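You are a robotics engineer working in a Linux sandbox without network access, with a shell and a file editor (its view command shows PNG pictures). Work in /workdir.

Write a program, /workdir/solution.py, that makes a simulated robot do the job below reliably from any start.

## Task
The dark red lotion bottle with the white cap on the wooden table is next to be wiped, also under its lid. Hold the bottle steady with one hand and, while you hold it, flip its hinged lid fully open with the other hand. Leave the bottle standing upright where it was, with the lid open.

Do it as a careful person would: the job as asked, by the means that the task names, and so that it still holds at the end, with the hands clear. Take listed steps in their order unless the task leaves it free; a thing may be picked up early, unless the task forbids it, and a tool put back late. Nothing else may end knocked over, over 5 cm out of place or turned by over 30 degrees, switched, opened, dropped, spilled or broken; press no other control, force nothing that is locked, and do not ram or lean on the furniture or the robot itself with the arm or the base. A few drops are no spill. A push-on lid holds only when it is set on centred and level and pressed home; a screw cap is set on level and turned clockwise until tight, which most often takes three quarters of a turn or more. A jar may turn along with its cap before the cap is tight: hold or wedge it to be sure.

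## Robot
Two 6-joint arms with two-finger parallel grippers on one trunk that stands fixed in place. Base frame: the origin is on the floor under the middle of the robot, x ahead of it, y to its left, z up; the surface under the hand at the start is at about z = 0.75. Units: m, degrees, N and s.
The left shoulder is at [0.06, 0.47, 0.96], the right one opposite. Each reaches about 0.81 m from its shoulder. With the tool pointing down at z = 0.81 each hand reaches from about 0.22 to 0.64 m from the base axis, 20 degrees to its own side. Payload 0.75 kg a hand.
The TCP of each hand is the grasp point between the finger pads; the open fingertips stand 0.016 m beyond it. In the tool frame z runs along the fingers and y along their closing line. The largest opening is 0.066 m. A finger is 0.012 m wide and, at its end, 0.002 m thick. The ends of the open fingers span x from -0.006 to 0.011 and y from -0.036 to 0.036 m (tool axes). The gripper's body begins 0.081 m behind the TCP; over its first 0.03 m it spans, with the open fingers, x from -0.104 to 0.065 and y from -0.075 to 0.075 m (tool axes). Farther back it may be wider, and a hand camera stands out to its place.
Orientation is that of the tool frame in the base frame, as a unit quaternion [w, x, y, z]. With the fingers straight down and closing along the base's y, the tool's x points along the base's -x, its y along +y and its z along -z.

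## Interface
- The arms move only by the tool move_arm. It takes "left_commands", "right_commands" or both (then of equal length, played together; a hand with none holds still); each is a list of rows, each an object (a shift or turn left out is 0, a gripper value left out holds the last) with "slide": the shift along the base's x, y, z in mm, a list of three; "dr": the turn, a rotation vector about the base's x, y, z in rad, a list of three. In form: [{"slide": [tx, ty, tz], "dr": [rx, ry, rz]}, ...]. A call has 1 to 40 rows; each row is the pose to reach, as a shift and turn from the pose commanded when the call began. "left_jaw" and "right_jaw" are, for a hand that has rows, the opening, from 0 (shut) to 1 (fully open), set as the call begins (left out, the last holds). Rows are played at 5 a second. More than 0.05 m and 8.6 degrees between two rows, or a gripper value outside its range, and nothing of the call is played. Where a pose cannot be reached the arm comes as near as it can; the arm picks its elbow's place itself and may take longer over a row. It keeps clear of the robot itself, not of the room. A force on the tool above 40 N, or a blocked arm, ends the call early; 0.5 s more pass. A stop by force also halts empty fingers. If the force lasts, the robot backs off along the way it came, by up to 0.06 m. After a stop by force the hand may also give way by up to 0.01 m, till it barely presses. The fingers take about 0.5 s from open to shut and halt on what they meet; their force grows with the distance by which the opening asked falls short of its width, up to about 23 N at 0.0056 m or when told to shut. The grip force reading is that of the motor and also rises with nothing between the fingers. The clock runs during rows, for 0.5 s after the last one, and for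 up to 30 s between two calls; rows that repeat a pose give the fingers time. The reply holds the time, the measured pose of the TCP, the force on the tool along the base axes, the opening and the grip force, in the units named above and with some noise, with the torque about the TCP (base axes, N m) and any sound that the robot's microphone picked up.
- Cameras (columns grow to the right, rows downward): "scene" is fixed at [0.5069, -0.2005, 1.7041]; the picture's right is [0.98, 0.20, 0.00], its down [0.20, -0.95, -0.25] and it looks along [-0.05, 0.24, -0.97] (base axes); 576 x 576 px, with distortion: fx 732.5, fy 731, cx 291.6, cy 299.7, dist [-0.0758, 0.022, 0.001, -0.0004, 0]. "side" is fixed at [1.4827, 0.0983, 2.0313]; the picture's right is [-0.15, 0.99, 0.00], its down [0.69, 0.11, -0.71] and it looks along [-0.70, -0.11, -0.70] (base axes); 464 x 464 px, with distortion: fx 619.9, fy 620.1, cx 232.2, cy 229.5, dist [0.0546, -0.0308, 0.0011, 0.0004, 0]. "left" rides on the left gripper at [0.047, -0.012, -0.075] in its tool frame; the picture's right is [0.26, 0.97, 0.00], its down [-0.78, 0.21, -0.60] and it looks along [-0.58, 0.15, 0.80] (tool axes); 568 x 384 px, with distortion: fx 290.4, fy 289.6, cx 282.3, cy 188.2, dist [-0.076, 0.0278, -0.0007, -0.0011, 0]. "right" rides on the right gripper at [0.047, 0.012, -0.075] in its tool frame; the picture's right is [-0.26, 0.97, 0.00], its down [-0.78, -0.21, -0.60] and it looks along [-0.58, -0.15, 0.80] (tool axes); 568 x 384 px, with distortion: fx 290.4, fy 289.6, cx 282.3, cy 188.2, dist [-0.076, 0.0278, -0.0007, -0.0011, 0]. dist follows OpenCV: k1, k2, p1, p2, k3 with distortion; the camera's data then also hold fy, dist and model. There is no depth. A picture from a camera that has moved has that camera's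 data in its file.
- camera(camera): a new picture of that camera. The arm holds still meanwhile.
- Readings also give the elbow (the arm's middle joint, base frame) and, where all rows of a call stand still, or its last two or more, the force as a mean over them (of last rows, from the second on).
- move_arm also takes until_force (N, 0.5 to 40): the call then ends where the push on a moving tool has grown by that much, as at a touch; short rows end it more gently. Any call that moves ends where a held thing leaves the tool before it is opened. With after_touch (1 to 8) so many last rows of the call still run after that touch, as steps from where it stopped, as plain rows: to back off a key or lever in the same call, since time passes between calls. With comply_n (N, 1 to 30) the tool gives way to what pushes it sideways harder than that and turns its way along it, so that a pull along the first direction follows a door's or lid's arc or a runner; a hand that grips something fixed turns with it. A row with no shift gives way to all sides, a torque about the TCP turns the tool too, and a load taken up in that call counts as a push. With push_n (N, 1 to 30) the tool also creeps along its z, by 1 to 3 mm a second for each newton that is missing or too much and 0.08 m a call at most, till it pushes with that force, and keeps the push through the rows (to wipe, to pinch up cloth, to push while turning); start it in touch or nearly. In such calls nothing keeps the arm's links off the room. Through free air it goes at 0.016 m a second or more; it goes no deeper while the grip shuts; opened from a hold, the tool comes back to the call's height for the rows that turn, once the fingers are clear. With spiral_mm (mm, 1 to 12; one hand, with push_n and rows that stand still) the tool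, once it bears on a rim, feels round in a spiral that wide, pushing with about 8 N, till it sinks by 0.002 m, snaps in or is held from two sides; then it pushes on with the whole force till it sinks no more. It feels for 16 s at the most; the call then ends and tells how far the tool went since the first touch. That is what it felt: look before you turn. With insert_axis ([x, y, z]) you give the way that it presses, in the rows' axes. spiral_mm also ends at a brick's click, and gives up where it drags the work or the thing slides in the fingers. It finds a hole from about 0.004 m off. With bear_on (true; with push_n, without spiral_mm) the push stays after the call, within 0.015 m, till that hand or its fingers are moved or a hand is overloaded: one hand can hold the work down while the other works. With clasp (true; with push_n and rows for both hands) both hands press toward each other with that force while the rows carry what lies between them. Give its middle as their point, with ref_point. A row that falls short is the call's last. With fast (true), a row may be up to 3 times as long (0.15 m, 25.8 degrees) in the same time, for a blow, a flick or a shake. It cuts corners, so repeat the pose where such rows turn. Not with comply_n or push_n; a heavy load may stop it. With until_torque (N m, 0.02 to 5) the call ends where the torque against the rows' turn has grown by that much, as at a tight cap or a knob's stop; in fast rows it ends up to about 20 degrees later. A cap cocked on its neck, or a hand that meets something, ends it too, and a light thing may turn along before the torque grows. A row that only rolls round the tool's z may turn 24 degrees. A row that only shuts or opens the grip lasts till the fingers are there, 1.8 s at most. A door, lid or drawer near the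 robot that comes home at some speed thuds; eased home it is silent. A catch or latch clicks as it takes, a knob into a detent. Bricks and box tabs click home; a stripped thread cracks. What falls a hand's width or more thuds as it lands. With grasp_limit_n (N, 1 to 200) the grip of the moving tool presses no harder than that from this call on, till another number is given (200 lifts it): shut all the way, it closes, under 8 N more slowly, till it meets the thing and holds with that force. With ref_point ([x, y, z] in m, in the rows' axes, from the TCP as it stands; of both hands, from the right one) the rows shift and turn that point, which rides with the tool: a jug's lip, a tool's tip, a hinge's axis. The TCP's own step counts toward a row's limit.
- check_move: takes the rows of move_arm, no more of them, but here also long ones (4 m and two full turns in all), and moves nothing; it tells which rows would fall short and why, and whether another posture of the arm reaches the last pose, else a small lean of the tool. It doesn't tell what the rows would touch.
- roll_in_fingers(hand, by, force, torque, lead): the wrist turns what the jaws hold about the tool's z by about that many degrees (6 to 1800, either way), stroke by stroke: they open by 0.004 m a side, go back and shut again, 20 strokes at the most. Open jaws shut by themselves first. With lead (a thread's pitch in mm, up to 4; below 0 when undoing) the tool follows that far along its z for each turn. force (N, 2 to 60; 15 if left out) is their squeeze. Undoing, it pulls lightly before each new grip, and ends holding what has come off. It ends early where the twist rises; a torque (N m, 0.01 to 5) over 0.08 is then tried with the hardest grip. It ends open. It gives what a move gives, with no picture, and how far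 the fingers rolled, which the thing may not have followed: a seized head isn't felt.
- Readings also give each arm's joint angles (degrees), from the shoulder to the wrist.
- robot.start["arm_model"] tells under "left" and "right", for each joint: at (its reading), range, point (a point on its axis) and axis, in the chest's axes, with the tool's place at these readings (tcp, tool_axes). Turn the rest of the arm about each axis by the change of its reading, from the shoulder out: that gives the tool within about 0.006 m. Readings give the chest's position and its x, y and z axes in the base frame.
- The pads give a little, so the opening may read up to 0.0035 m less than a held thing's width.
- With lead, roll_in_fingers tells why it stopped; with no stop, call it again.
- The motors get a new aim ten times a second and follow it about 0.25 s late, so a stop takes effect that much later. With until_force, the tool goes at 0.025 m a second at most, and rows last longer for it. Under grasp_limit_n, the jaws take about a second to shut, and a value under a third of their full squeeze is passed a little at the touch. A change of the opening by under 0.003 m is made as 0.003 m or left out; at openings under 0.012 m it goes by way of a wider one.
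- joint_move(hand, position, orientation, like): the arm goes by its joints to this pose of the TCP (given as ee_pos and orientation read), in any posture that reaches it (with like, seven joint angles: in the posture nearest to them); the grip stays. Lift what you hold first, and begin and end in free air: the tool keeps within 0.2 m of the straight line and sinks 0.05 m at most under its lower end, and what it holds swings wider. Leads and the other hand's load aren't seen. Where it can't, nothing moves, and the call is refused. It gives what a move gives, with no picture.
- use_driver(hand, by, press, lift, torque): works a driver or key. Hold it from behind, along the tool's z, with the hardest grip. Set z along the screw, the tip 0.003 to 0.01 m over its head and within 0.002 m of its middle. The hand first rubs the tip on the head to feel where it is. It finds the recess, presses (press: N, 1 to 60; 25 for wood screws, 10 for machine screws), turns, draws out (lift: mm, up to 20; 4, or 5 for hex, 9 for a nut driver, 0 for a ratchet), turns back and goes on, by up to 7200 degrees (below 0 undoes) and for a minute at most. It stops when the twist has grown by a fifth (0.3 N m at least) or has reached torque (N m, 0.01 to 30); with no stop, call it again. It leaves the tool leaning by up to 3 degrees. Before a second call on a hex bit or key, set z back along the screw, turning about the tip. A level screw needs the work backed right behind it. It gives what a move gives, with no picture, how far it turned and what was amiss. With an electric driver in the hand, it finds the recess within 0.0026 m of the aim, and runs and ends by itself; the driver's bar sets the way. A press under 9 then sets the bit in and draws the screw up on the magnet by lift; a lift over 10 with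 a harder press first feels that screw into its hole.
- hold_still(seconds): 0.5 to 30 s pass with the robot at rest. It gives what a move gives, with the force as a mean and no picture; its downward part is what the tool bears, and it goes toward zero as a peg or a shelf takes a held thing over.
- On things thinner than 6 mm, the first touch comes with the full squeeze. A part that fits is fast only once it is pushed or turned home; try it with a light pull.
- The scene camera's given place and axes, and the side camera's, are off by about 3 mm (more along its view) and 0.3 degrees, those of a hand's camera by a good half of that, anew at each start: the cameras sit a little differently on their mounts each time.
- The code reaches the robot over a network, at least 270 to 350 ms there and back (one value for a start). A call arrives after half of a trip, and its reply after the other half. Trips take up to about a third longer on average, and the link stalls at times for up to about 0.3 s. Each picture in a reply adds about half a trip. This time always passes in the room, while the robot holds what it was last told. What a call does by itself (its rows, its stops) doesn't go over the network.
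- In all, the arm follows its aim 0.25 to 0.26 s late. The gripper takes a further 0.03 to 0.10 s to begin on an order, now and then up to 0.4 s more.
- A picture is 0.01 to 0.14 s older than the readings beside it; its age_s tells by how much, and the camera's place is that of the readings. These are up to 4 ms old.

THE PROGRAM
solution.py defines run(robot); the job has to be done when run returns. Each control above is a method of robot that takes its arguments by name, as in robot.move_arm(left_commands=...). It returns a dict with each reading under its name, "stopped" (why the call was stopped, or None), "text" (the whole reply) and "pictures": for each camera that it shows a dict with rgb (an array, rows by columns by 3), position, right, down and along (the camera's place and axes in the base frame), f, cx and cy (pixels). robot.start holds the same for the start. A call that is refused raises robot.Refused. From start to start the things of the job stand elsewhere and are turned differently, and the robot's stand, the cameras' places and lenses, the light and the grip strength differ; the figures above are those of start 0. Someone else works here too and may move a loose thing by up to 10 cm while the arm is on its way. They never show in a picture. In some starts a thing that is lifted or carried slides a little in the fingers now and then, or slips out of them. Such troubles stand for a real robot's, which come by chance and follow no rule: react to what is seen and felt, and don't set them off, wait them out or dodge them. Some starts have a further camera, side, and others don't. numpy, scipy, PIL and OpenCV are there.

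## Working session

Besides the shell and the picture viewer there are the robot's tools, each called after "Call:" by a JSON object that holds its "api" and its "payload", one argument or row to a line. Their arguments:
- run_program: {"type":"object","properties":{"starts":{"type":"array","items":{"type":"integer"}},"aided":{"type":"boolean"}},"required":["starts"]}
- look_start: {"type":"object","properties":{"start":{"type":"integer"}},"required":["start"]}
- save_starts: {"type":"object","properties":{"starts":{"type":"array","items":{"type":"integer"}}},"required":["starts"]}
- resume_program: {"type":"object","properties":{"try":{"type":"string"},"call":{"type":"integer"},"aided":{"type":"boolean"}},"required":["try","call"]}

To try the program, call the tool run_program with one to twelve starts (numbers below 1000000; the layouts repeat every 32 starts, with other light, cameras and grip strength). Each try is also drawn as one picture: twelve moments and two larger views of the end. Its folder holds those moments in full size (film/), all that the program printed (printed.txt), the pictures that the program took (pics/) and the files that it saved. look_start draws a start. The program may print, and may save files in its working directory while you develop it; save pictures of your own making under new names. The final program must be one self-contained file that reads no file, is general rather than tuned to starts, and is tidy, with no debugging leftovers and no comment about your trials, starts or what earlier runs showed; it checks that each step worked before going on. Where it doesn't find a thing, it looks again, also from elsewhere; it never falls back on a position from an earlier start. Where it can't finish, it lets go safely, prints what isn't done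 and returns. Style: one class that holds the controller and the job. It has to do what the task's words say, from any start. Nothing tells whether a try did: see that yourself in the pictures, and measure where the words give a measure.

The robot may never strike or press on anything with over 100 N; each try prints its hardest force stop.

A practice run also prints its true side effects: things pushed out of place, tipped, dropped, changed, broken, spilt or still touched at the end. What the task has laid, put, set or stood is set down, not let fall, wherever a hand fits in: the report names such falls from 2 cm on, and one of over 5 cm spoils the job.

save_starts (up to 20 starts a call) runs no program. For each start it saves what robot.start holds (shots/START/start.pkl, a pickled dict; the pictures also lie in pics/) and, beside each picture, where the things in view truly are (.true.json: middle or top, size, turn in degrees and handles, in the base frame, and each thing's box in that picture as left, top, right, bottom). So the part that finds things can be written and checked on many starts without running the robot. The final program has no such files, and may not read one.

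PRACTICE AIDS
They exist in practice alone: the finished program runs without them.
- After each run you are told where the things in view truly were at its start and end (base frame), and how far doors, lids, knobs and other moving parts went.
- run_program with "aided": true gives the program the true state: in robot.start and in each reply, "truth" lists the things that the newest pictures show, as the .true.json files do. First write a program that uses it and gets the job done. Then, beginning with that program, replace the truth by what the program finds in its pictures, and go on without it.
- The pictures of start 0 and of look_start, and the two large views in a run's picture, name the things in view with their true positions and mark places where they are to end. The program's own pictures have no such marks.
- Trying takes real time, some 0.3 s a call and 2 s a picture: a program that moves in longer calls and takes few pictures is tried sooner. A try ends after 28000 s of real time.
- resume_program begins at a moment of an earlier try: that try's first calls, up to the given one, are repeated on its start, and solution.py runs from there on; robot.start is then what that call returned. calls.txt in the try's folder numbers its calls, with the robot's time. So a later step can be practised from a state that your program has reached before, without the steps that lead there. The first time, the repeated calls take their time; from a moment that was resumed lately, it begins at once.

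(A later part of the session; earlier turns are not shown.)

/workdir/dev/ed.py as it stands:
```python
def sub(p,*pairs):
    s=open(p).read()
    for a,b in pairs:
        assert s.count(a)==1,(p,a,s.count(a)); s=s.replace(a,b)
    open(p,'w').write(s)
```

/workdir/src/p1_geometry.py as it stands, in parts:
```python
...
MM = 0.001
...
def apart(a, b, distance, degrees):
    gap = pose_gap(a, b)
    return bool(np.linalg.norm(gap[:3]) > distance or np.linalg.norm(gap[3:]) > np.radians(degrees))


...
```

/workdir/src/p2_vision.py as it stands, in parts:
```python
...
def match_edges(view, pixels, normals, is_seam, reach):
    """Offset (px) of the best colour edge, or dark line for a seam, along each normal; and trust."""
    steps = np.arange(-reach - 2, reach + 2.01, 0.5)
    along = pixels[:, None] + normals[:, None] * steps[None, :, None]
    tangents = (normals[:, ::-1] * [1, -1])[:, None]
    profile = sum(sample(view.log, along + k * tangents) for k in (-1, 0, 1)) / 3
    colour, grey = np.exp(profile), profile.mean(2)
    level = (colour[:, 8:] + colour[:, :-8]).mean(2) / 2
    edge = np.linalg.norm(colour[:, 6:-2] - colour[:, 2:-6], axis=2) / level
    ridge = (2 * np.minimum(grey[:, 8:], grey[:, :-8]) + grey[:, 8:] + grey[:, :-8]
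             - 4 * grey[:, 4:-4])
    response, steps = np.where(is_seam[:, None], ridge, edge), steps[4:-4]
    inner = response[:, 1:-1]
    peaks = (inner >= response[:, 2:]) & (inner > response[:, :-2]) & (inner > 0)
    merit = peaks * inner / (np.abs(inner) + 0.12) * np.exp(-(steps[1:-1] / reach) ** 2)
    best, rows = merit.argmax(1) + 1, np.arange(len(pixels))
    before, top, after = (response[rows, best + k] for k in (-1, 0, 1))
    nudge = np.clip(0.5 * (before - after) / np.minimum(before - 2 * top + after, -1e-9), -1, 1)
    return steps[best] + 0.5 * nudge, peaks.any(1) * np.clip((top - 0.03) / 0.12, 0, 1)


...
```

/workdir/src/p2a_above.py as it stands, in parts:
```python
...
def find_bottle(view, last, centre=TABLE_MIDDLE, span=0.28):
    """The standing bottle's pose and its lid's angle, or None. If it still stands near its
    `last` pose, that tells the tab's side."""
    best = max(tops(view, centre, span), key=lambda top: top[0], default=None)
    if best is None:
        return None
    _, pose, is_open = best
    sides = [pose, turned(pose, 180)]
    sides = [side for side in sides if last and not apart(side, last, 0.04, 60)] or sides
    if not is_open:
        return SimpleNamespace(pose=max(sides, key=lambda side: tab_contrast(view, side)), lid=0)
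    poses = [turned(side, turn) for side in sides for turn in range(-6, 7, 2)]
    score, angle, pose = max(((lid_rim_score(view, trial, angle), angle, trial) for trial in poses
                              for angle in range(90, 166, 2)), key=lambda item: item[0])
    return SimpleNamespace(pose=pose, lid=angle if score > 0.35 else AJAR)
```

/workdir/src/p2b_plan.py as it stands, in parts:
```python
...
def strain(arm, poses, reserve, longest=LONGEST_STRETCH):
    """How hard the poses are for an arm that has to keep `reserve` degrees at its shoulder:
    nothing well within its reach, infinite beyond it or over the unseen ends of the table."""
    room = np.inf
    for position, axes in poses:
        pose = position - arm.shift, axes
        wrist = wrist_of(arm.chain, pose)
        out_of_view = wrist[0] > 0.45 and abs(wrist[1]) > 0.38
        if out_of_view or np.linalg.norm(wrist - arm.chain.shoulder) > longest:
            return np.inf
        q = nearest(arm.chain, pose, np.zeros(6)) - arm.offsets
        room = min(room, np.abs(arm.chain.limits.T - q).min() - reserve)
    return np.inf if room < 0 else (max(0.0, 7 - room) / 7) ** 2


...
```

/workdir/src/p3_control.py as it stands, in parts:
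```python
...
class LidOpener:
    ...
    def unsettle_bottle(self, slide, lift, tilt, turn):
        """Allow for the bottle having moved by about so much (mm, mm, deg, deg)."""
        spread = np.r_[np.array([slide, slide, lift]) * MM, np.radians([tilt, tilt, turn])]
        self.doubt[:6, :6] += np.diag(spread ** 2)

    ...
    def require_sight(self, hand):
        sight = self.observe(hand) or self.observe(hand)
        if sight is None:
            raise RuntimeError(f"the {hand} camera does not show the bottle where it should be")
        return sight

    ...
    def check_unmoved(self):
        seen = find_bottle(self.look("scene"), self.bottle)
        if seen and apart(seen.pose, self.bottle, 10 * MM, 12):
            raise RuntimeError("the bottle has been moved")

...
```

```bash
cd /workdir; cat src/p3_control.py
```

```text
# ---------------------------------------------------------------- the controller and the job

class LidOpener:
    """Moves the arms by their true poses, keeps track of the bottle, and does the job.

    The arms' readings are off by constant errors, which each look of a hand camera at the bottle
    narrows down. A step that does not work out raises RuntimeError; the job is then taken up
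    again from what the cameras show."""

    def __init__(self, robot):
        self.robot = robot
        self.reading = robot.start
        self.shunned = Counter()
        self.arms = {hand: SimpleNamespace(
            chain=arm_chain(robot.start, hand), command=self.read_pose(hand), way=None,
            mount=self.camera_mount(hand), bias=np.zeros(6), friction=FRICTION.copy(),
            states=slice(6 + 9 * index, 15 + 9 * index), shunned=self.shunned)
            for index, hand in enumerate(HANDS)}
        self.bottle = self.home = self.grip = None
        self.lid = 0
        self.handled = False
        self.faintest_tab = 0.27
        self.forget_errors()

    # ------------------------------------------------------------ readings

    def call(self, control, **arguments):
        reply = getattr(self.robot, control)(**arguments)
        if "left_ee_pos" in reply:
            self.reading = reply
        if reply.get("stopped"):
            for hand, arm in self.arms.items():
                arm.command = self.read_pose(hand)
            raise RuntimeError(f"a move was stopped: {reply['stopped']}")
        return reply

    def read_pose(self, hand):
        w, x, y, z = self.reading[hand + "_orientation"]
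        axes = Rotation.from_quat([x, y, z, w]).as_matrix()
        return np.array(self.reading[hand + "_ee_pos"]), axes

    def joints(self, hand):
        """The joint readings, made finer by the read tool pose."""
        q = np.array(self.reading[hand + "_joint angles"])[JOINTS]
        fine = nearest(self.arms[hand].chain, self.read_pose(hand), q)
        return fine if fine is not None and np.abs(fine - q).max() < 1.0 else q

    def true_pose(self, hand):
        arm = self.arms[hand]
        position, axes = forward(arm.chain, self.joints(hand) + arm.offsets)[0]
        return position + arm.shift, axes

    def joints_for(self, hand, pose, like):
        """The joint readings at which the tool truly has this pose."""
        arm = self.arms[hand]
        q = nearest(arm.chain, (pose[0] - arm.shift, pose[1]), like + arm.offsets)
        if q is None:
            raise RuntimeError(f"the {hand} arm cannot reach far enough")
        return q - arm.offsets

    # ------------------------------------------------------------ motion

    def command_for(self, hand, q, direction):
        """The pose to command so that joints moving in `direction` get to `q`."""
        arm = self.arms[hand]
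        aim = q - sag(arm.chain, q) - arm.bias + arm.friction * direction
        return forward(arm.chain, aim)[0]

    def play(self, commands, **jaws):
        """Send lists of command poses, by hand; gaps too wide for one row are bridged."""
        rows = {hand: [pose for a, b in zip([self.arms[hand].command] + poses, poses)
                       for pose in between(a, b, 0.045, 8.0)] for hand, poses in commands.items()}
        length = max(map(len, rows.values()))
        for first in range(0, length, 40):
            parts = {hand: (poses + poses[-1:] * length)[first:min(first + 40, length)]
                     for hand, poses in rows.items()}
            arguments = {hand + "_commands": [move_row(self.arms[hand].command, p) for p in part]
                         for hand, part in parts.items()}
            self.call("move_arm", **arguments, **jaws)
            for hand, part in parts.items():
                self.arms[hand].command = part[-1]

    def set_jaws(self, hand, opening):
        """Open (1) or shut (0) the fingers, and tell how far apart they end."""
        self.play({hand: [self.arms[hand].command] * 6}, **{hand + "_jaw": float(opening)})
        width = self.reading[hand + "_width"]
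        if opening and width < FULL_OPENING - 4 * MM:
            raise RuntimeError(f"the {hand} fingers do not open")
        return width

    def press(self, loads, driving=1.0):
        """Make hands push with a force (N) at a point while their joints stay at given angles.

        Only the `driving` joints are pushed across their friction; in the others it helps to
        bear the load and so stays out of the force reading."""
        commands = {}
        for hand, (q, point, force) in loads.items():
            arm = self.arms[hand]
            _, points, axes = forward(arm.chain, q + arm.offsets)
            lead = GIVE * (np.cross(axes, point - arm.shift - points) @ force)
            goal = self.command_for(hand, q + lead, driving * np.clip(lead / FRICTION, -1, 1))
            commands[hand] = between(arm.command, goal, 0.012) + [goal] * 3
        self.play(commands)

    def swing(self, hand, pose):
        """Go through free air to a true pose: by the joints, or else in a straight line."""
        q = self.joints_for(hand, pose, np.zeros(6))
        position, axes = command = self.command_for(hand, q, 0)
        x, y, z, w = Rotation.from_matrix(axes).as_quat().tolist()
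        try:
            self.call("joint_move", hand=hand, position=position.tolist(), orientation=[w, x, y, z],
                      like=np.insert(q, 2, 0).tolist())
            self.arms[hand].command = command
        except self.robot.Refused:
            self.glide(hand, pose, step=0.02, free=False)

    def glide(self, hand, *stations, step=0.015, free=True):
        """Go in straight lines through true poses, pushing each joint across its dead band.
        What the joints miss at the end of a `free` move improves the next ones."""
        arm = self.arms[hand]
        q, direction, commands = self.joints(hand), np.zeros(6), []
        for start, end in zip((self.true_pose(hand),) + stations, stations):
            for pose in between(start, end, step):
                goal = self.joints_for(hand, pose, q)
                pace = np.clip((goal - q) / (0.1 * FRICTION), -1, 1)
                direction = np.clip(direction * (np.abs(pace) < 1) + pace, -1, 1)
                q = goal
                commands.append(self.command_for(hand, q, direction))
        eased = self.command_for(hand, q, 0.3 * direction)
        self.play({hand: commands + commands[-1:] * 2 + [eased]})
        if free:
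            error = self.joints(hand) - q
            slid = (np.abs(direction) > 0.99) & (np.abs(error) < 1.0)
            arm.bias += 0.35 * error * slid
            arm.friction = np.clip(arm.friction - 0.35 * error * direction * slid,
                                   0.5 * FRICTION, 2 * FRICTION)

    def settle(self, hand, pose):
        for _ in range(4):
            self.glide(hand, pose, step=0.008)
            miss = np.linalg.norm(self.true_pose(hand)[0] - pose[0])
            if miss < 1.5 * MM:
                return
        if miss > 4 * MM:
            raise RuntimeError(f"the {hand} hand does not get to its place")

    def park(self, hand):
        side = SIDES[hand]
        self.swing(hand, (np.array([0.3, 0.3 * side, 1.1]), tool_axes(-30 * side, 80)))

    def come_down(self, hand, pose):
        """Bring a parked hand down to `pose` from above."""
        self.swing(hand, backed(pose, up=SAFE_HEIGHT - pose[0][2]))
        self.glide(hand, pose, step=0.02)

    def withdraw(self, hand):
        """Draw an empty hand back along its fingers till it is clear of the bottle, and park it."""
        position, axes = pose = self.true_pose(hand)
        if self.bottle and position[2] < SAFE_HEIGHT - 0.03:
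            away = backed(pose, np.clip(0.085 - (self.bottle[0] - position) @ axes[:, 2], 0, 0.12))
            self.glide(hand, away, backed(away, 0.01, SAFE_HEIGHT - away[0][2]), free=False)
        self.arms[hand].way = None
        self.park(hand)
        if self.reading[hand + "_width"] < FULL_OPENING - 4 * MM:
            self.set_jaws(hand, 1)

    # ------------------------------------------------------------ seeing

    def camera_mount(self, hand):
        """Where the hand's camera sits on the tool, by where it shows the open fingers."""
        view = make_view(self.robot.start["pictures"][hand])
        view.pose = compose(invert(self.read_pose(hand)), view.pose)
        return view.pose[0] - finger_shift(view, self.reading[hand + "_width"]), view.pose[1]

    def look(self, camera):
        view = make_view(self.call("camera", camera=camera)["pictures"][camera])
        if camera in HANDS:
            tool = self.true_pose(camera)
            view.pose = compose(tool, self.arms[camera].mount)
            mask_fingers(view, tool, self.reading[camera + "_width"])
        return view

    def forget_errors(self):
        """Start afresh on the errors of the bottle's pose and of both arms' readings."""
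        for arm in self.arms.values():
            arm.offsets, arm.shift = np.zeros(6), np.zeros(3)
        self.doubt = np.diag(np.r_[BOTTLE_DOUBT, ARM_DOUBT, ARM_DOUBT] ** 2)

    def unsettle_bottle(self, slide, lift, tilt, turn):
        """Allow for the bottle having moved by about so much (mm, mm, deg, deg)."""
        spread = np.r_[np.array([slide, slide, lift]) * MM, np.radians([tilt, tilt, turn])]
        self.doubt[:6, :6] += np.diag(spread ** 2)

    def unsettle_arm(self, hand, angle, shift):
        """Allow for the arm's errors having changed by about so much (deg, mm)."""
        states = self.arms[hand].states
        self.doubt[states, states] += np.diag(np.r_[np.radians([angle] * 6), [shift * MM] * 3] ** 2)

    def observe(self, hand):
        """Fit the bottle in the hand's camera and correct arms and bottle by it (a Kalman step).
        Gives the view and the bottle's pose in it, or None if the bottle is not there."""
        arm, view = self.arms[hand], self.look(hand)
        shape = BARE_BOTTLE if self.lid else SHUT_BOTTLE
        _, points, axes = forward(arm.chain, self.joints(hand) + arm.offsets)
        seen_by = np.eye(6, len(self.doubt))
        seen_by[:, arm.states] = -np.hstack([
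            np.hstack([np.cross(axes, self.bottle[0] - points), axes]).T, np.eye(6, 3)])
        self.unsettle_arm(hand, 0.06, 0.7)
        spread = seen_by @ self.doubt @ seen_by.T + np.diag(FIT_DOUBT ** 2)
        scale = view.lens[0, 0] / np.linalg.norm(self.bottle[0] - view.pose[0])
        reach = np.clip(3.5 * scale * np.sqrt(np.linalg.eigvalsh(spread[:3, :3])[-1]), 15, 130)
        starts = [self.bottle] + search_outline(view, shape, self.bottle, int(reach))
        fit, pose, narrowed = max((fit_outline(view, shape, start, self.bottle, spread)
                                   for start in starts), key=lambda result: result[0])
        gap = pose_gap(self.bottle, pose)
        if fit < 0.45 or gap @ np.linalg.solve(spread, gap) > 5 ** 2:
            return None
        gain = self.doubt @ seen_by.T @ np.linalg.inv(spread)
        change = gain @ gap
        self.doubt -= gain @ (spread - narrowed) @ gain.T
        self.bottle = self.bottle[0] + change[:3], rot(change[3:6]) @ self.bottle[1]
        for other in self.arms.values():
            other.offsets += np.degrees(change[other.states][:6])
            other.shift += change[other.states][6:]
        return view, pose

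    def require_sight(self, hand):
        sight = self.observe(hand) or self.observe(hand)
        if sight is None:
            raise RuntimeError(f"the {hand} camera does not show the bottle where it should be")
        return sight

    def lookouts(self):
        """Views of the table: the scene camera's, then the hand cameras' from several sides."""
        yield self.look("scene")
        yield self.look("scene")
        for x, y, azimuth in LOOKOUTS:
            for hand, side in SIDES.items():
                self.swing(hand, (np.array([x, y * side, 1.08]), tool_axes(azimuth * side, 90)))
                view = self.look(hand)
                self.park(hand)
                yield view

    def locate(self):
        """Find the bottle and its lid's angle. If someone else has moved it, it belongs there."""
        self.forget_errors()
        seen = next(filter(None, (find_bottle(v, self.bottle) for v in self.lookouts())), None)
        if seen is None:
            raise RuntimeError("the bottle is not to be seen standing on the table")
        if self.home is None:
            self.home = seen.pose
        elif not self.handled:
            self.home = compose(seen.pose, compose(invert(self.bottle), self.home))
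        self.bottle, self.lid, self.handled = seen.pose, seen.lid, False

    def check_unmoved(self):
        seen = find_bottle(self.look("scene"), self.bottle)
        if seen and apart(seen.pose, self.bottle, 10 * MM, 12):
            raise RuntimeError("the bottle has been moved")

    def check_tab(self, view, pose):
        """Make sure that the opener's view shows the tab; else it lies on the other side."""
        contrast = tab_contrast(view, pose)
        if contrast < self.faintest_tab:
            self.faintest_tab = contrast
            self.bottle, self.home = turned(self.bottle, 180), turned(self.home, 180)
            raise RuntimeError("the lid's tab is not on this side")

    def check_lid(self):
        seen = find_bottle(self.look("scene"), self.bottle, self.bottle[0], 0.05)
        self.lid = seen.lid if seen else AJAR
```

```bash
cd /workdir; cat src/p4_job.py
```

```text
    # ------------------------------------------------------------ holding

    def take_hold(self, hand, way, height):
        """Close the hand round the standing bottle, in place of any hold there is."""
        for other, arm in self.arms.items():
            if arm.way is not None:
                self.let_go(other)
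                if (other, arm.way) != (hand, way):
                    self.withdraw(other)
        self.grip = abs(way), height
        if self.arms[hand].way is None:
            self.come_down(hand, backed(grip_pose(self.bottle, way, height), LOOK_BACK))
            if not self.handled:
                self.check_unmoved()
            for back in (0.07, 0.045):
                self.require_sight(hand)
                self.glide(hand, backed(grip_pose(self.bottle, way, height), back), step=0.01)
        self.require_sight(hand)
        self.settle(hand, grip_pose(self.bottle, way, height))
        self.arms[hand].way, self.handled = way, True
        if abs(self.set_jaws(hand, 0) - grip_width(way, height)) > 8 * MM:
            raise RuntimeError(f"the {hand} fingers have not closed on the bottle")
        self.unsettle_bottle(2, 0.5, 1, 3)
        self.press({hand: self.light_load(hand)})
        self.require_sight(hand)

    def light_load(self, hand, force=3):
        """The load that keeps the held bottle lightly pressed on the table."""
        return self.joints(hand), self.bottle[0], -force * UP

    def move_bottle(self, hand, place, lift=0.0):
        """Stand the held bottle upright at `place`."""
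        hold = compose(invert(self.bottle), self.true_pose(hand))
        there = compose(place, hold)
        over = [backed(pose, up=lift) for pose in (self.true_pose(hand), there) if lift]
        self.glide(hand, *over, there, step=0.006, free=False)
        self.press({hand: self.light_load(hand)})
        position, axes = upright(compose(self.true_pose(hand), invert(hold)))
        self.bottle = np.r_[position[:2], place[0][2]], axes

    def straighten(self, hand):
        """Look at the held bottle, which may have slid in the fingers, and right it if it leans."""
        self.unsettle_bottle(4, 1, 3, 3)
        if self.observe(hand) and self.bottle[1][2, 2] < np.cos(np.radians(3)):
            self.move_bottle(hand, standing(self.bottle))

    def carry(self, hand, way, place):
        """Lift the bottle just off the table and stand it at `place`."""
        self.take_hold(hand, way, CARRY_GRIP)
        self.move_bottle(hand, place, CARRY_LIFT)
        self.unsettle_arm(hand, 0.6, 2)
        self.straighten(hand)

    def let_go(self, hand):
        self.press({hand: self.light_load(hand, 0)})
        self.set_jaws(hand, 1)
        self.bottle = standing(self.bottle)
        self.unsettle_bottle(3, 0.5, 0.3, 3)
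        self.glide(hand, backed(self.true_pose(hand), 0.045), step=0.008, free=False)

    def clear_hands(self):
        """Park both hands: first one that is free, then one that is round the bottle."""
        for hand in sorted(HANDS, key=lambda name: self.arms[name].way is not None):
            if self.arms[hand].way is not None:
                self.let_go(hand)
            self.withdraw(hand)

    # ------------------------------------------------------------ opening

    def tip(self, hand):
        """The top edge of the shut fingertips in the bottle's frame, in mm."""
        position, axes = compose(invert(upright(self.bottle)), self.true_pose(hand))
        return (position + axes @ TIP) / MM

    def lead_tips(self, plan, *stations, step=0.006):
        poses = [tip_pose(self.bottle, plan.slant, *station) for station in stations]
        self.glide(plan.opener, *poses, step=step, free=False)

    def stand_off(self, plan):
        self.glide(plan.opener, backed(tip_pose(self.bottle, plan.slant, 12, 2), 0.05), step=0.012)

    def unlatch(self, plan):
        """Hook the fingertips under the tab and lift ever harder while the holder bears down."""
        holder, opener = plan.holder, plan.opener
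        self.set_jaws(opener, 0)
        self.settle(opener, tip_pose(self.bottle, plan.slant, 18, -6))
        hooked = tip_pose(self.bottle, plan.slant, 7, 1)
        anchors = {holder: self.joints(holder),
                   opener: self.joints_for(opener, hooked, self.joints(opener))}
        self.lead_tips(plan, (7, -6), (7, 1), step=0.003)
        level = self.true_pose(holder)[0][2]
        tab = self.bottle[0] + 13 * MM * self.bottle[1][:, 0]
        for force in range(6, 46, 3):
            q = {hand: np.where(KEPT_JOINTS, anchors[hand], self.joints(hand)) for hand in HANDS}
            self.press({opener: (q[opener], tab, force * UP),
                        holder: (q[holder], tab, -min(force + 5, 40) * UP)}, WRIST_DRIVES)
            if self.tip(opener)[2] > 10 or abs(self.true_pose(holder)[0][2] - level) > 10 * MM:
                break
        self.press({opener: self.light_load(opener, 0), holder: self.light_load(holder)})
        self.lead_tips(plan, (30, self.tip(opener)[2]), step=0.01)

    def tip_over(self, plan):
        """Follow the unlatched lid round its hinge and lay it against its stop."""
        self.set_jaws(plan.opener, 0)
        self.lead_tips(plan, (26, 4), step=0.01)
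        self.lead_tips(plan, *SWEEP[:6])
        self.lead_tips(plan, *SWEEP[6:])
        self.lead_tips(plan, (-34, 36, 15))
        self.lead_tips(plan, (30, 36, 10), step=0.015)

    def flip_lid(self, plan):
        """With the bottle held, work the lid till the scene camera shows it fully open."""
        opener = plan.opener
        self.come_down(opener, first_look(self.bottle, plan.slant))
        self.require_sight(opener)
        self.stand_off(plan)
        for _ in range(4):
            swept = self.lid > 0
            if swept:
                self.observe(opener)
                self.tip_over(plan)
            else:
                self.check_tab(*self.require_sight(opener))
                self.unlatch(plan)
            self.stand_off(plan)
            self.set_jaws(opener, 1)
            self.check_lid()
            self.straighten(plan.holder)
            if swept and self.lid >= FULLY_OPEN:
                return self.withdraw(opener)
        raise RuntimeError("the lid does not go fully open")

    # ------------------------------------------------------------ the job

    def open_lid(self):
        plan = plan_opening(self.arms, self.bottle)
        if plan is None:
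            raise RuntimeError("the bottle stands out of reach")
        if plan.mover:
            self.carry(*plan.mover, plan.place)
        self.take_hold(plan.holder, plan.way, HOLD_GRIP)
        self.flip_lid(plan)

    def astray(self):
        return apart(standing(self.bottle), self.home, 12 * MM, 15)

    def put_back(self):
        plan = plan_return(self.arms, standing(self.bottle), self.home)
        if plan is None:
            raise RuntimeError("the bottle's place is out of reach")
        self.carry(*plan)

    def run(self):
        """Look, do what is left to do, clear the hands and look again, till nothing is left."""
        for rounds_left in range(ROUNDS, -1, -1):
            undone = ["the hands are not clear", "the bottle and its lid are not checked"]
            try:
                self.clear_hands()
                undone = undone[1:]
                self.locate()
                undone = (["the lid is not fully open"] * (self.lid < FULLY_OPEN)
                          + ["the bottle is not back where it was"] * self.astray())
                if not undone or not rounds_left:
                    break
                if self.lid < FULLY_OPEN:
                    self.open_lid()
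                if self.astray():
                    self.put_back()
            except (RuntimeError, self.robot.Refused) as trouble:
                print(f"Setback: {trouble}")
                self.shunned[self.grip] += 3 if self.handled else 0.5
        print("Not done: " + "; ".join(undone) if undone else
              "Done: the bottle stands where it was, with its lid fully open.")


def run(robot):
    LidOpener(robot).run()
```

```bash
cd /workdir; cp -r src src_v2; cat dev/ed.py; cat dev/pl.py; cat dev/mk.sh; cat dev/sum.sh; PYTHONPATH=dev timeout 500 python3 dev/pl.py > v/pl_before.txt; cat v/pl_before.txt
```

```text
def sub(p,*pairs):
    s=open(p).read()
    for a,b in pairs:
        assert s.count(a)==1,(p,a,s.count(a)); s=s.replace(a,b)
    open(p,'w').write(s)
from sc import *
import time
for n in range(32):
    st,B=shot(n); arms={h:SimpleNamespace(chain=arm_chain(st,h),shift=0,offsets=0,way=None,shunned=Counter()) for h in HANDS}; t0=time.time(); p=plan_opening(arms,B)
    if p is None: print(n,'NONE'); continue
    t=heading(B[1][:,0]); t2=heading(p.place[1][:,0]); dt=time.time()-t0; q=p
    print(n,B[0][:2]*1000,'t%4.0f'%t,p.holder[0],p.way,'sl',p.slant,p.mover,'turn %.0f shift %.0f'%(wrap(t2-t),np.linalg.norm(p.place[0]-B[0])/MM),'cost %.2f'%p.cost,'%.1fs'%dt,'| alt',q.holder[0],q.way,'%.1f'%q.cost)
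#!/bin/sh
cd /workdir; cat $(LC_ALL=C ls src/p*.py) dev/devkit.py "$@" > solution.py; python3 -c "import solution"
#!/bin/sh
cd /workdir; b=${1:-$(ls -d runs/* | tail -1 | cut -d_ -f1)}
for d in ${b}_*; do python3 - $d <<'PY'
import sys,re
d=sys.argv[1]; L=[l.split() for l in open(d+'/out.txt')]; g=lambda k:[l for l in L if l[1]==k]
ob=g('observe'); pulls=g('pull'); til=[float(m) for l in L for m in re.findall(r' t=-?\d+ tilt=([\d.]+) lid=\S+$',' '.join(l)) if 'c=' in ' '.join(l)]
print(d.split('_')[1][5:],';'.join(' '.join(l[2:]) for l in g('plan')),'| g',' '.join(l[5] for l in g('grip')),'| fit %.2f m %.1f rej %d'%(min(float(l[4]) for l in ob),max(float(l[6]) for l in ob),sum(l[3]=='False' for l in ob)) if ob else '','| tab',' '.join(l[2] for l in g('tab')),'| pull',pulls[-1][2] if pulls else '','| lid',' '.join(l[2] for l in g('check_lid')),'| tilt',max(til,default=''),'| moved',len(g('moved')),'righted',len(g('RIGHTED')),'locates',len(g('locate')),'| t',' '.join(l[2] for l in g('end')))
for l in g('STOPPED'): print('    ',' '.join(l)[:160])
for l in open(d+'/printed.txt'):
    if not l.startswith('Done'): print('    ',l.strip()[:160])
PY
doneTraceback (most recent call last):
  File "/workdir/dev/pl.py", line 1, in <module>
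    from sc import *
  File "/workdir/dev/sc.py", line 2, in <module>
    from solution import *
  File "/workdir/solution.py", line 5, in <module>
    import cv2
ModuleNotFoundError: No module named 'cv2'
```

```bash
cd /workdir; cat dev/x5.py; echo ------; cat dev/x6.py; echo -----; cat dev/devkit.py; echo ----; cat dev/pl2.py
```

```text
def run(robot):
    s=Dev(robot)
    try: s.run(); s.p('end',s.reading['t'],s.tb())
    finally: s.save()
------

FAULT={(491,64):'refuse',(495,68):'blind',(476,-46):'blind',(563,-85):'side',(522,131):'side',(467,87):'moved',(569,35):'moved2',(550,-18):'slip',(488,11):'stop',(612,-94):'oblique',(515,-31):'ajar',(507,-1):'oblique'}
class Faulty(Dev):
    def once(s,k):
        if s.fault==k and k not in s.done: s.done.add(k); s.p('FAULT',k); return True
    def call(s,control,**kw):
        if s.fault=='refuse' and control=='joint_move' and len(s.log)>3: raise s.robot.Refused('test')
        return super().call(control,**kw)
    def look(s,camera):
        v=super().look(camera)
        if s.fault=='blind' and camera=='scene': v.log[:]=4
        return v
    def locate(s):
        super().locate()
        if s.once('side'): s.bottle=s.home=turned(s.bottle,180)
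        if s.once('moved') or s.once('moved2'): s.bottle=s.home=s.bottle[0]+[.02,-.06,0],s.bottle[1]; s.skip=s.fault=='moved2'
    def check_unmoved(s):
        if s.skip: s.skip=False
        else: super().check_unmoved()
    def unlatch(s,plan):
        b=s.bottle
        if s.once('slip'): s.bottle=b[0]+.007*b[1][:,0],b[1]
        super().unlatch(plan); s.bottle=b
        if s.once('ajar'): raise RuntimeError('test')
    def press(s,loads,*a):
        if a and loads[s.plan.opener][2][2]>10 and s.once('stop'):
            q,p,f=loads[s.plan.holder]; loads[s.plan.holder]=q,p,-58*UP
        super().press(loads,*a)
def run(robot):
    c=[t for t in robot.start['truth'] if t['name']=='dark red bottle'][0]['centre']
    Faulty.fault=FAULT.get((round(c[0]*1000),round(c[1]*1000))); Faulty.done=set(); Faulty.skip=False
    s=Faulty(robot); print('fault',s.fault)
    if s.fault=='oblique':
        for w in (0,90,180,15,165): s.shunned[w,CARRY_GRIP]=3
    try: s.run(); s.p('end',s.reading['t'],s.tb())
    finally: s.save()
-----


import pickle
np.set_printoptions(precision=1,suppress=True,linewidth=170,floatmode='fixed',sign=' ')
_fit=fit_outline; FITS=[]
def fit_outline(*a):
    r=_fit(*a); FITS.append((r,a[3],a[4],a[1])); return r
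def draw_fit(view,shape,pose,sc=2,r=100,flip=True):
    _,uv,n,seam=outline(view,shape,pose)
    c=project(view,pose[0]+pose[1]@[0,0,-.008]); s=-sc if flip else sc
    A=np.float32([[s,0,r*sc-c[0]*s],[0,s,r*sc-c[1]*s]])
    im=cv2.warpAffine((255*(view.rgb[:,:,::-1]/255)**.7).astype(np.uint8),A,(int(2*r*sc),)*2,flags=cv2.INTER_CUBIC)
    for q,k in zip((uv@A[:,:2].T+A[:,2])[::2],seam[::2]): cv2.circle(im,tuple(int(round(x*4)) for x in q),3,(255,255,0) if k else (0,255,0),-1,cv2.LINE_AA,2)
    return im
class Dev(LidOpener):
    def __init__(s,robot):
        s.log=[('start',{},robot.start)]; s.out=open('out.txt','w'); s.truth={}; s.views={}; s.take(robot.start); s.plan=None; super().__init__(robot)
    def take(s,r):
        for x in r.get('truth') or []: s.truth[x['name']]=x
    def p(s,*a): print(len(s.log)-1,*a,file=s.out,flush=True)
    def call(s,control,**kw):
        try: r=super().call(control,**kw)
        except Exception as e: s.log.append((control,kw,s.reading)); s.take(s.reading); s.p('STOPPED',control,repr(e)); raise
        s.log.append((control,kw,r)); s.take(r); return r
    def look(s,camera):
        v=s.view=super().look(camera)
        if camera in HANDS: s.views[len(s.log)-1]=dict(cam=v.pose,tool=s.true_pose(camera),width=s.reading[camera+'_width'],bottle=s.bottle)
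        return v
    def save(s): pickle.dump(s.log,open('log.pkl','wb')); pickle.dump(s.views,open('views.pkl','wb'))
    def tb(s):
        if 'dark red bottle' not in s.truth: return ''
        b=s.truth['dark red bottle']; l=s.truth.get("dark red bottle's flip lid",{}); return f"c={b['centre']} t={wrap(b['yaw']-90):.0f} tilt={b['tilt']} lid={l.get('now')}"
    def est(s): b=s.bottle; return 'est %s t=%.0f tilt=%.1f lid=%s'%((b[0]-.077*b[1][:,2])/MM,heading(b[1][:,0]),np.degrees(np.arccos(min(1,b[1][2,2]))),s.lid)
    def rel(s,h,pt=(0,0,0)):
        P=compose(invert(s.bottle),s.true_pose(h)); return (P[0]+P[1]@np.array(pt))/MM
    def note(s,*a):
        h,H=s.plan.opener,s.plan.holder; r=s.reading; s.p(*a,'tip',s.tip(h),r.get(h+'_mean force',r[h+'_ft_force']),'lead %.0f'%(np.linalg.norm(s.arms[h].command[0]-s.read_pose(h)[0])/MM),'holder',s.rel(H),r.get(H+'_mean force',r[H+'_ft_force']),r[H+'_width'],s.tb())
    def press(s,loads,*a):
        super().press(loads,*a)
        if a: s.note('pull %.0f'%loads[s.plan.opener][2][2])
    def flip_lid(s,plan): s.plan=plan; s.p('plan',plan.holder,plan.way,plan.slant,plan.mover); super().flip_lid(plan)
    def lead_tips(s,plan,*st,**k):
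        super().lead_tips(plan,*st,**k)
        if st[-1]==SWEEP[-1]: s.note('sweep')
    def take_hold(s,h,way,height):
        super().take_hold(h,way,height); r=s.reading; s.p('grip',h,way,r[h+'_width'],r[h+'_grasp_force'],s.rel(h),s.est(),s.tb())
    def move_bottle(s,h,place,lift=0): super().move_bottle(h,place,lift); s.p('moved' if lift else 'RIGHTED',h,s.est(),s.tb())
    def straighten(s,h): super().straighten(h); s.p('straight',s.est(),s.tb())
    def locate(s): super().locate(); s.p('locate',s.est(),'home',s.home[0]/MM,'%.0f'%heading(s.home[1][:,0]),'|',s.tb())
    def check_lid(s): super().check_lid(); s.p('check_lid',s.lid,s.tb())
    def check_tab(s,view,pose): s.p('tab %.2f'%tab_contrast(view,pose)); super().check_tab(view,pose)
    def glide(s,h,*st,**k):
        super().glide(h,*st,**k); r=s.reading; g=pose_gap(st[-1],s.true_pose(h))
        s.p(' move',h[0],len(st),'t',r['t'],'err',s.bottle[1].T@g[:3]/MM if s.bottle else g[:3]/MM,'F',r[h+'_ft_force'],'w',r[h+'_width'],r[h+'_grasp_force'])
    def observe(s,h):
        FITS.clear(); ok=super().observe(h); (fit,pose,_),prior,spread,shape=max(FITS,key=lambda f:f[0][0]); a=s.arms[h]; gap=pose_gap(prior,pose); s.views[len(s.log)-1].update(spread=spread,pose=pose,fit=fit)
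        s.p('observe',h[0],bool(ok),'%.2f'%fit,'m %.1f'%np.sqrt(gap@np.linalg.solve(spread,gap)),'gap',gap[:3]/MM,np.degrees(gap[3:]),'off',a.offsets,a.shift/MM,'|',s.tb())
        cv2.imwrite(f'fit_{len(s.log)-1:03d}.png',draw_fit(s.view,shape,pose)); return ok
----
from sc import *
from multiprocessing import Pool
st,B=shot(0); arms={h:SimpleNamespace(chain=arm_chain(st,h),shift=0,offsets=0,way=None,shunned=Counter()) for h in HANDS}
def f(xy):
    return sum(plan_opening(arms,(np.array([*xy,.907]),yawed(t))) is None for t in range(-180,180,20))
if __name__=='__main__':
    xs=np.arange(.58,.70,.025); ys=np.arange(-.2,.24,.07)
    r=np.array(Pool(2).map(f,[(x,y) for x in xs for y in ys])).reshape(len(xs),-1); print(ys*100); [print('%.2f'%x,row) for x,row in zip(xs,r)]
```

```bash
cd /workdir; PYTHONPATH=dev python3 - <<'E'
from ed import sub
sub('src/p2b_plan.py',
('''        out_of_view = wrist[0] > 0.45 and abs(wrist[1]) > 0.38
''','''        out_of_view = wrist[0] > 0.45 and abs(wrist[1]) > 0.35 + max(0.0, wrist[2] - 0.93)
'''))
sub('src/p2a_above.py',
('''    """The standing bottle's pose and its lid's angle, or None. If it still stands near its
    `last` pose, that tells the tab's side."""''','''    """The standing bottle's pose and its lid's angle, or None. If it is still turned about as in
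    its `last` pose, that tells the tab's side."""'''),
('not apart(side, last, 0.04, 60)]','not apart(side, last, np.inf, 60)]'))
sub('src/p4_job.py',
('''            if not self.handled:
                self.check_unmoved()
            for back in (0.07, 0.045):
                self.require_sight(hand)
''','''            for back in (0.07, 0.045):
                self.check_unmoved()
                self.require_sight(hand)
'''),
('''        self.unsettle_bottle(2, 0.5, 1, 3)
        self.press''','''        askew = min(way % 90, -way % 90)
        self.unsettle_bottle(2, 0.5, 1, 3 + askew / 4)
        self.press'''))
E
grep -n "def check_unmoved" -A6 src/p3_control.py
```

```text
256:    def check_unmoved(self):
257-        seen = find_bottle(self.look("scene"), self.bottle)
258-        if seen and apart(seen.pose, self.bottle, 10 * MM, 12):
259-            raise RuntimeError("the bottle has been moved")
260-
261-    def check_tab(self, view, pose):
262-        """Make sure that the opener's view shows the tab; else it lies on the other side."""
```

```bash
cd /workdir; PYTHONPATH=dev python3 - <<'E'
from ed import sub
sub('src/p3_control.py',
('''        if seen and apart(seen.pose, self.bottle, 10 * MM, 12):
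''','''        slack = 2.5 if self.handled else 1.0
        if seen and apart(seen.pose, self.bottle, slack * 10 * MM, slack * 12):
'''))
E
sh dev/mk.sh dev/x6.py; timeout 500 python3 dev/pl.py > v/pl_after.txt; diff <(sed 's/ [0-9.]*s |.*//' v/pl_before.txt) <(sed 's/ [0-9.]*s |.*//' v/pl_after.txt); awk 'length>100{print FILENAME": "FNR": "length}' src/p*.py
```

```text
8c8
< 7 [615.0 -72.0] t  72 r 0 sl 10 ('right', 0) turn 10 shift 90 cost 2.05
---
> 7 [615.0 -72.0] t  72 r -90 sl 0 ('right', -15) turn 20 shift 90 cost 2.96
25,26c25,26
< 24 [ 540.0   55.0] t 172 l 90 sl 20 None turn 0 shift 0 cost 0.83
< 25 [ 528.0   85.0] t -55 l 0 sl -10 ('left', 0) turn -30 shift 30 cost 1.76
---
> 24 [ 540.0   55.0] t 172 r -90 sl 0 None turn 0 shift 0 cost 0.87
> 25 [ 528.0   85.0] t -55 l 0 sl -15 ('left', 0) turn -20 shift 30 cost 1.83
src/p2_vision.py: 48: 101
```

```bash
cd /workdir; timeout 570 python3 dev/pl2.py
```

```text
[-20.0 -13.0  -6.0   1.0   8.0  15.0  22.0]
0.58 [ 0  0  0  0  0  0  0]
0.60 [ 0  0  0  0  0  0  0]
0.63 [ 0  0  0  0  0  0  0]
0.66 [ 0  0  0  2  0  0  0]
0.68 [  0   0   0  18   0   0   0]
```

Call:
{"api": "run_program", "payload": {
  "starts": [71,88,89,72,96,82],
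  "aided": true
}}

```text
start 71: the program ran to its end; ended at 231 s after 105 calls; force stops 0; side effects: none; picture: runs/018_start71/film.png
truly, at the start (base frame, m): dark red bottle middle [0.615, -0.072, 0.83], turned 162.0 degrees; dark red bottle's flip lid middle [0.615, -0.072, 0.912], turned to -0.0 degrees (shut 0.0, open 150.0)
truly, at the end (base frame, m): dark red bottle middle [0.612, -0.075, 0.83], turned 163.0 degrees; dark red bottle's flip lid middle [0.605, -0.099, 0.909], turned to 150.0 degrees (shut 0.0, open 150.0)
truly, parts that move: dark red bottle's flip lid turns from 0 (shut) to 150 (open) degrees: -0 at the start, -0 to 150 on the way, 150 at the end; dark green bottle's flip lid turns from 0 (shut) to 150 (open) degrees: -0 at the start, -0 to -0 on the way, -0 at the end; lilac bottle's flip lid turns from 0 (shut) to 150 (open) degrees: -0 at the start, -0 to -0 on the way, -0 at the end; beige bottle's flip lid turns from 0 (shut) to 150 (open) degrees: -0 at the start, -0 to -0 on the way, -0 at the end
fault None
Done: the bottle stands where it was, with its lid fully open.

start 88: the program ran to its end; ended at 128 s after 60 calls; force stops 0; side effects: none; picture: runs/018_start88/film.png
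truly, at the start (base frame, m): dark red bottle middle [0.54, 0.055, 0.83], turned -98.0 degrees; dark red bottle's flip lid middle [0.54, 0.055, 0.912], turned to -0.0 degrees (shut 0.0, open 150.0); dark green bottle middle [0.673, 0.191, 0.77], turned 166.0 degrees; dark green bottle's flip lid middle [0.694, 0.271, 0.77], turned to -0.0 degrees (shut 0.0, open 150.0)
truly, at the end (base frame, m): dark red bottle middle [0.546, 0.051, 0.83], turned -97.0 degrees; dark red bottle's flip lid middle [0.571, 0.048, 0.909], turned to 150.0 degrees (shut 0.0, open 150.0)
truly, parts that move: dark red bottle's flip lid turns from 0 (shut) to 150 (open) degrees: -0 at the start, -0 to 150 on the way, 150 at the end; dark green bottle's flip lid turns from 0 (shut) to 150 (open) degrees: -0 at the start, -0 to -0 on the way, -0 at the end; lilac bottle's flip lid turns from 0 (shut) to 150 (open) degrees: -0 at the start, -0 to -0 on the way, -0 at the end
fault None
Done: the bottle stands where it was, with its lid fully open.

start 89: the program ran to its end; ended at 186 s after 89 calls; force stops 0; side effects: none; picture: runs/018_start89/film.png
truly, at the start (base frame, m): dark red bottle middle [0.528, 0.085, 0.83], turned 35.0 degrees; dark red bottle's flip lid middle [0.528, 0.085, 0.912], turned to -0.0 degrees (shut 0.0, open 150.0)
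truly, at the end (base frame, m): dark red bottle middle [0.528, 0.085, 0.83], turned 32.0 degrees; dark red bottle's flip lid middle [0.514, 0.106, 0.909], turned to 150.0 degrees (shut 0.0, open 150.0)
truly, parts that move: dark red bottle's flip lid turns from 0 (shut) to 150 (open) degrees: -0 at the start, -0 to 150 on the way, 150 at the end; dark green bottle's flip lid turns from 0 (shut) to 150 (open) degrees: -0 at the start, -0 to -0 on the way, -0 at the end; lilac bottle's flip lid turns from 0 (shut) to 150 (open) degrees: -0 at the start, -0 to -0 on the way, -0 at the end
fault None
Done: the bottle stands where it was, with its lid fully open.

start 72: the program ran to its end; ended at 148 s after 68 calls; force stops 0; side effects: none; picture: runs/018_start72/film.png
truly, at the start (base frame, m): dark red bottle middle [0.569, 0.035, 0.83], turned 151.0 degrees; dark red bottle's flip lid middle [0.569, 0.035, 0.912], turned to -0.0 degrees (shut 0.0, open 150.0); dark green bottle middle [0.623, 0.191, 0.77], turned 166.0 degrees
truly, at the end (base frame, m): dark red bottle middle [0.572, 0.035, 0.83], turned 152.0 degrees; dark red bottle's flip lid middle [0.56, 0.013, 0.909], turned to 150.0 degrees (shut 0.0, open 150.0); small trash bin middle [0.58, -0.45, 0.831], turned -60.0 degrees
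truly, parts that move: dark red bottle's flip lid turns from 0 (shut) to 150 (open) degrees: -0 at the start, -0 to 150 on the way, 150 at the end; beige bottle's flip lid turns from 0 (shut) to 150 (open) degrees: -0 at the start, -0 to -0 on the way, -0 at the end; dark green bottle's flip lid turns from 0 (shut) to 150 (open) degrees: -0 at the start, -0 to -0 on the way, -0 at the end; lilac bottle's flip lid turns from 0 (shut) to 150 (open) degrees: -0 at the start, -0 to -0 on the way, -0 at the end
fault moved2
Setback: the bottle has been moved
Done: the bottle stands where it was, with its lid fully open.

start 96: the program ran to its end; ended at 216 s after 97 calls; force stops 0; side effects: none; picture: runs/018_start96/film.png
truly, at the start (base frame, m): dark red bottle middle [0.612, -0.094, 0.83], turned 109.0 degrees; dark red bottle's flip lid middle [0.612, -0.094, 0.912], turned to -0.0 degrees (shut 0.0, open 150.0)
truly, at the end (base frame, m): dark red bottle middle [0.605, -0.098, 0.83], turned 111.0 degrees; dark red bottle's flip lid middle [0.581, -0.108, 0.909], turned to 150.0 degrees (shut 0.0, open 150.0)
truly, parts that move: dark red bottle's flip lid turns from 0 (shut) to 150 (open) degrees: -0 at the start, -0 to 150 on the way, 150 at the end; dark green bottle's flip lid turns from 0 (shut) to 150 (open) degrees: -0 at the start, -0 to -0 on the way, -0 at the end; lilac bottle's flip lid turns from 0 (shut) to 150 (open) degrees: -0 at the start, -0 to -0 on the way, -0 at the end; beige bottle's flip lid turns from 0 (shut) to 150 (open) degrees: -0 at the start, -0 to -0 on the way, -0 at the end
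fault oblique
Done: the bottle stands where it was, with its lid fully open.

start 82: the program ran to its end; ended at 120 s after 58 calls; force stops 0; side effects: none; picture: runs/018_start82/film.png
truly, at the start (base frame, m): dark red bottle middle [0.507, -0.001, 0.83], turned 128.0 degrees; dark red bottle's flip lid middle [0.507, -0.001, 0.912], turned to -0.0 degrees (shut 0.0, open 150.0); dark green bottle middle [0.623, 0.141, 0.77], turned 166.0 degrees; dark green bottle's flip lid middle [0.644, 0.221, 0.77], turned to -0.0 degrees (shut 0.0, open 150.0)
truly, at the end (base frame, m): dark red bottle middle [0.507, 0.0, 0.83], turned 127.0 degrees; dark red bottle's flip lid middle [0.487, -0.015, 0.909], turned to 150.0 degrees (shut 0.0, open 150.0); small trash bin middle [0.58, -0.5, 0.831], turned -60.0 degrees
truly, parts that move: dark red bottle's flip lid turns from 0 (shut) to 150 (open) degrees: -0 at the start, -0 to 150 on the way, 150 at the end; dark green bottle's flip lid turns from 0 (shut) to 150 (open) degrees: -0 at the start, -0 to -0 on the way, -0 at the end; lilac bottle's flip lid turns from 0 (shut) to 150 (open) degrees: -0 at the start, -0 to -0 on the way, -0 at the end
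fault oblique
Done: the bottle stands where it was, with its lid fully open.
```

```bash
cd /workdir; sh dev/sum.sh
```

```text
71 right -90 0 ('right', -15) | g 33.2 33.1 33.3 | fit 0.59 m 2.8 rej 0 | tab 0.38 | pull 36 | lid 148 146 | tilt 3.0 | moved 2 righted 1 locates 2 | t 230.1
     fault None
72 right 0 35 None | g 29.6 | fit 0.69 m 3.5 rej 0 | tab 0.96 | pull 21 | lid 122 150 | tilt 2.0 | moved 0 righted 0 locates 3 | t 147.5
     fault moved2
     Setback: the bottle has been moved
82 right 0 45 None | g 30.0 | fit 0.70 m 2.4 rej 0 | tab 0.67 | pull 24 | lid 138 154 | tilt 2.0 | moved 0 righted 0 locates 2 | t 119.0
     fault oblique
88 right -90 0 None | g 22.1 | fit 0.63 m 1.7 rej 0 | tab 0.72 | pull 21 | lid 90 150 | tilt 0.0 | moved 0 righted 0 locates 2 | t 127.0
     fault None
89 left 0 -25 ('left', 0) | g 25.6 26.1 25.9 | fit 0.66 m 1.7 rej 0 | tab 0.74 | pull 18 | lid 106 150 | tilt 1.0 | moved 2 righted 0 locates 2 | t 185.6
     fault None
96 right -90 0 ('right', -30) | g 29.4 31.1 30.4 | fit 0.61 m 3.4 rej 0 | tab 0.58 | pull 18 | lid 90 146 | tilt 4.0 | moved 2 righted 0 locates 2 | t 215.7
     fault oblique
```

View /workdir/runs/018_start71/film.png

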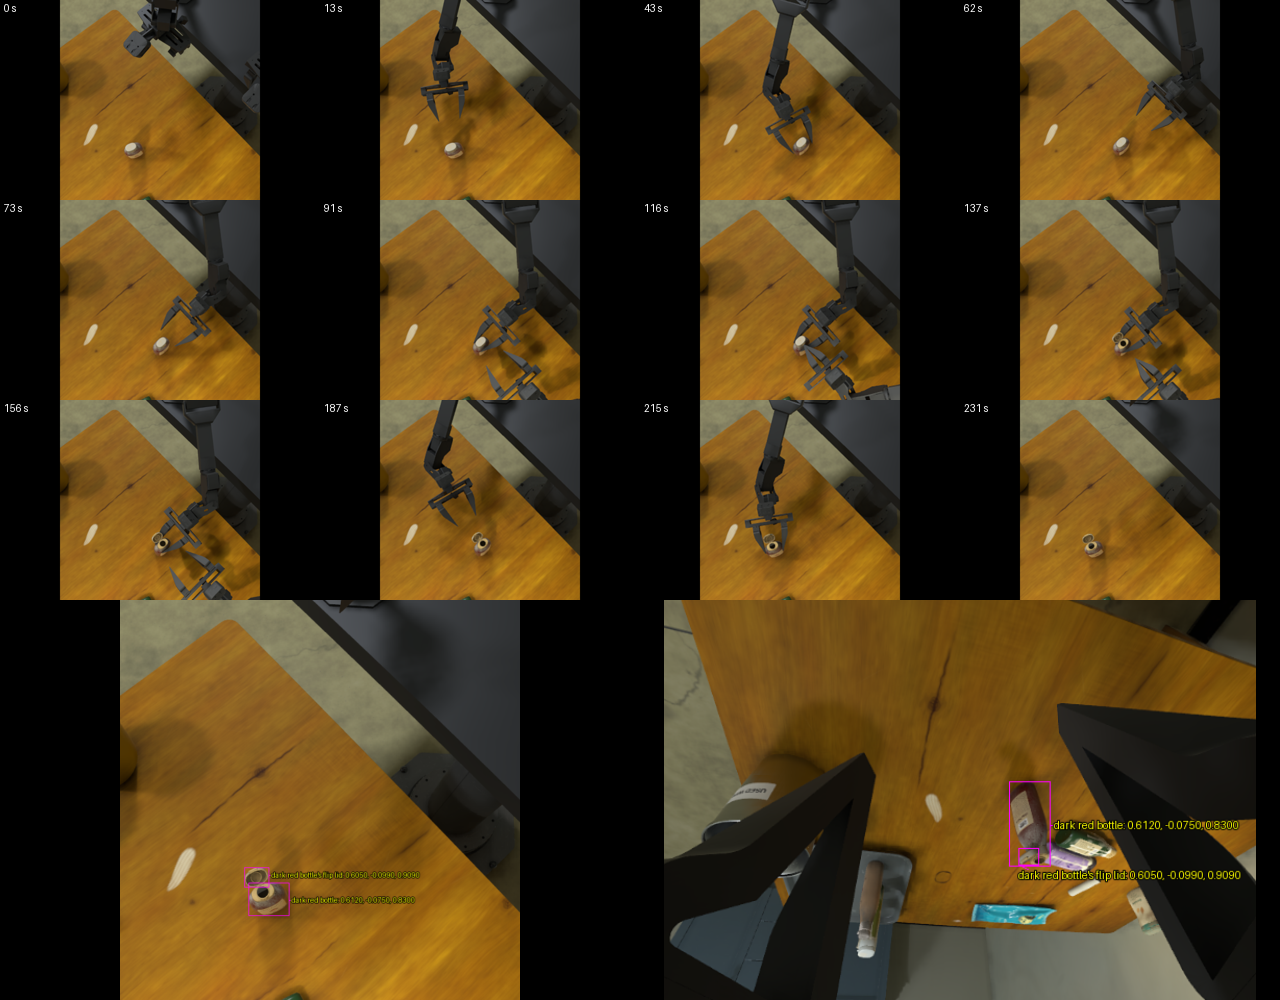

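```bash
cd /workdir; PYTHONPATH=dev python3 - <<'E'
from ed import sub
sub('src/p2_vision.py',
('''    """Offset (px) of the best colour edge, or dark line for a seam, along each normal; and trust."""''',
 '''    """Offset (px) along each normal of the best colour edge, or a seam's dark line; and trust."""'''))
E
cat > dev/final.sh <<'E'
#!/bin/sh
cd /workdir; cat $(LC_ALL=C ls src/p*.py) > solution.py; python3 -c "import solution"
E
sh dev/final.sh; python3 - <<'E'
import ast,re
src=open('/workdir/solution.py').read(); t=ast.parse(src)
names=[n.name for n in ast.walk(t) if isinstance(n,ast.FunctionDef)]+[x.id for n in t.body if isinstance(n,ast.Assign) for x in n.targets if isinstance(x,ast.Name)]
print([n for n in names if len(re.findall(r'\b'+n+r'\b',src))<2])
print(len(src.splitlines()), max(map(len,src.splitlines())), [w for w in ('truth','open(','pickle','debug','start 0','trial ') if w in src])
E
python3 -m pyflakes solution.py 2>&1 | head -3
```

```text
['__init__']
1148 100 ['trial ']
python3.13: No module named pyflakes
```

```bash
cd /workdir; sed -i 's/\btrial\b/guess/g' src/p*.py; sh dev/final.sh; grep -n "guess" solution.py; md5sum solution.py
```

```text
30:# Lid angles (deg): what counts as lying against the stop, and the guess for a lid on its way there.
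450:            guess = eye + sight, rot(unit(sight) * roll) @ pose[1]
451:            _, pixels, normals, is_seam = outline(view, shape, guess)
459:            centre = project(view, guess[0])
462:                          (eye + rot(swing) @ sight, rot(swing / 2) @ guess[1])))
585:    score, angle, pose = max(((lid_rim_score(view, guess, angle), angle, guess) for guess in poses
853dee0ded7a105c444c64523c77df40  solution.py
```

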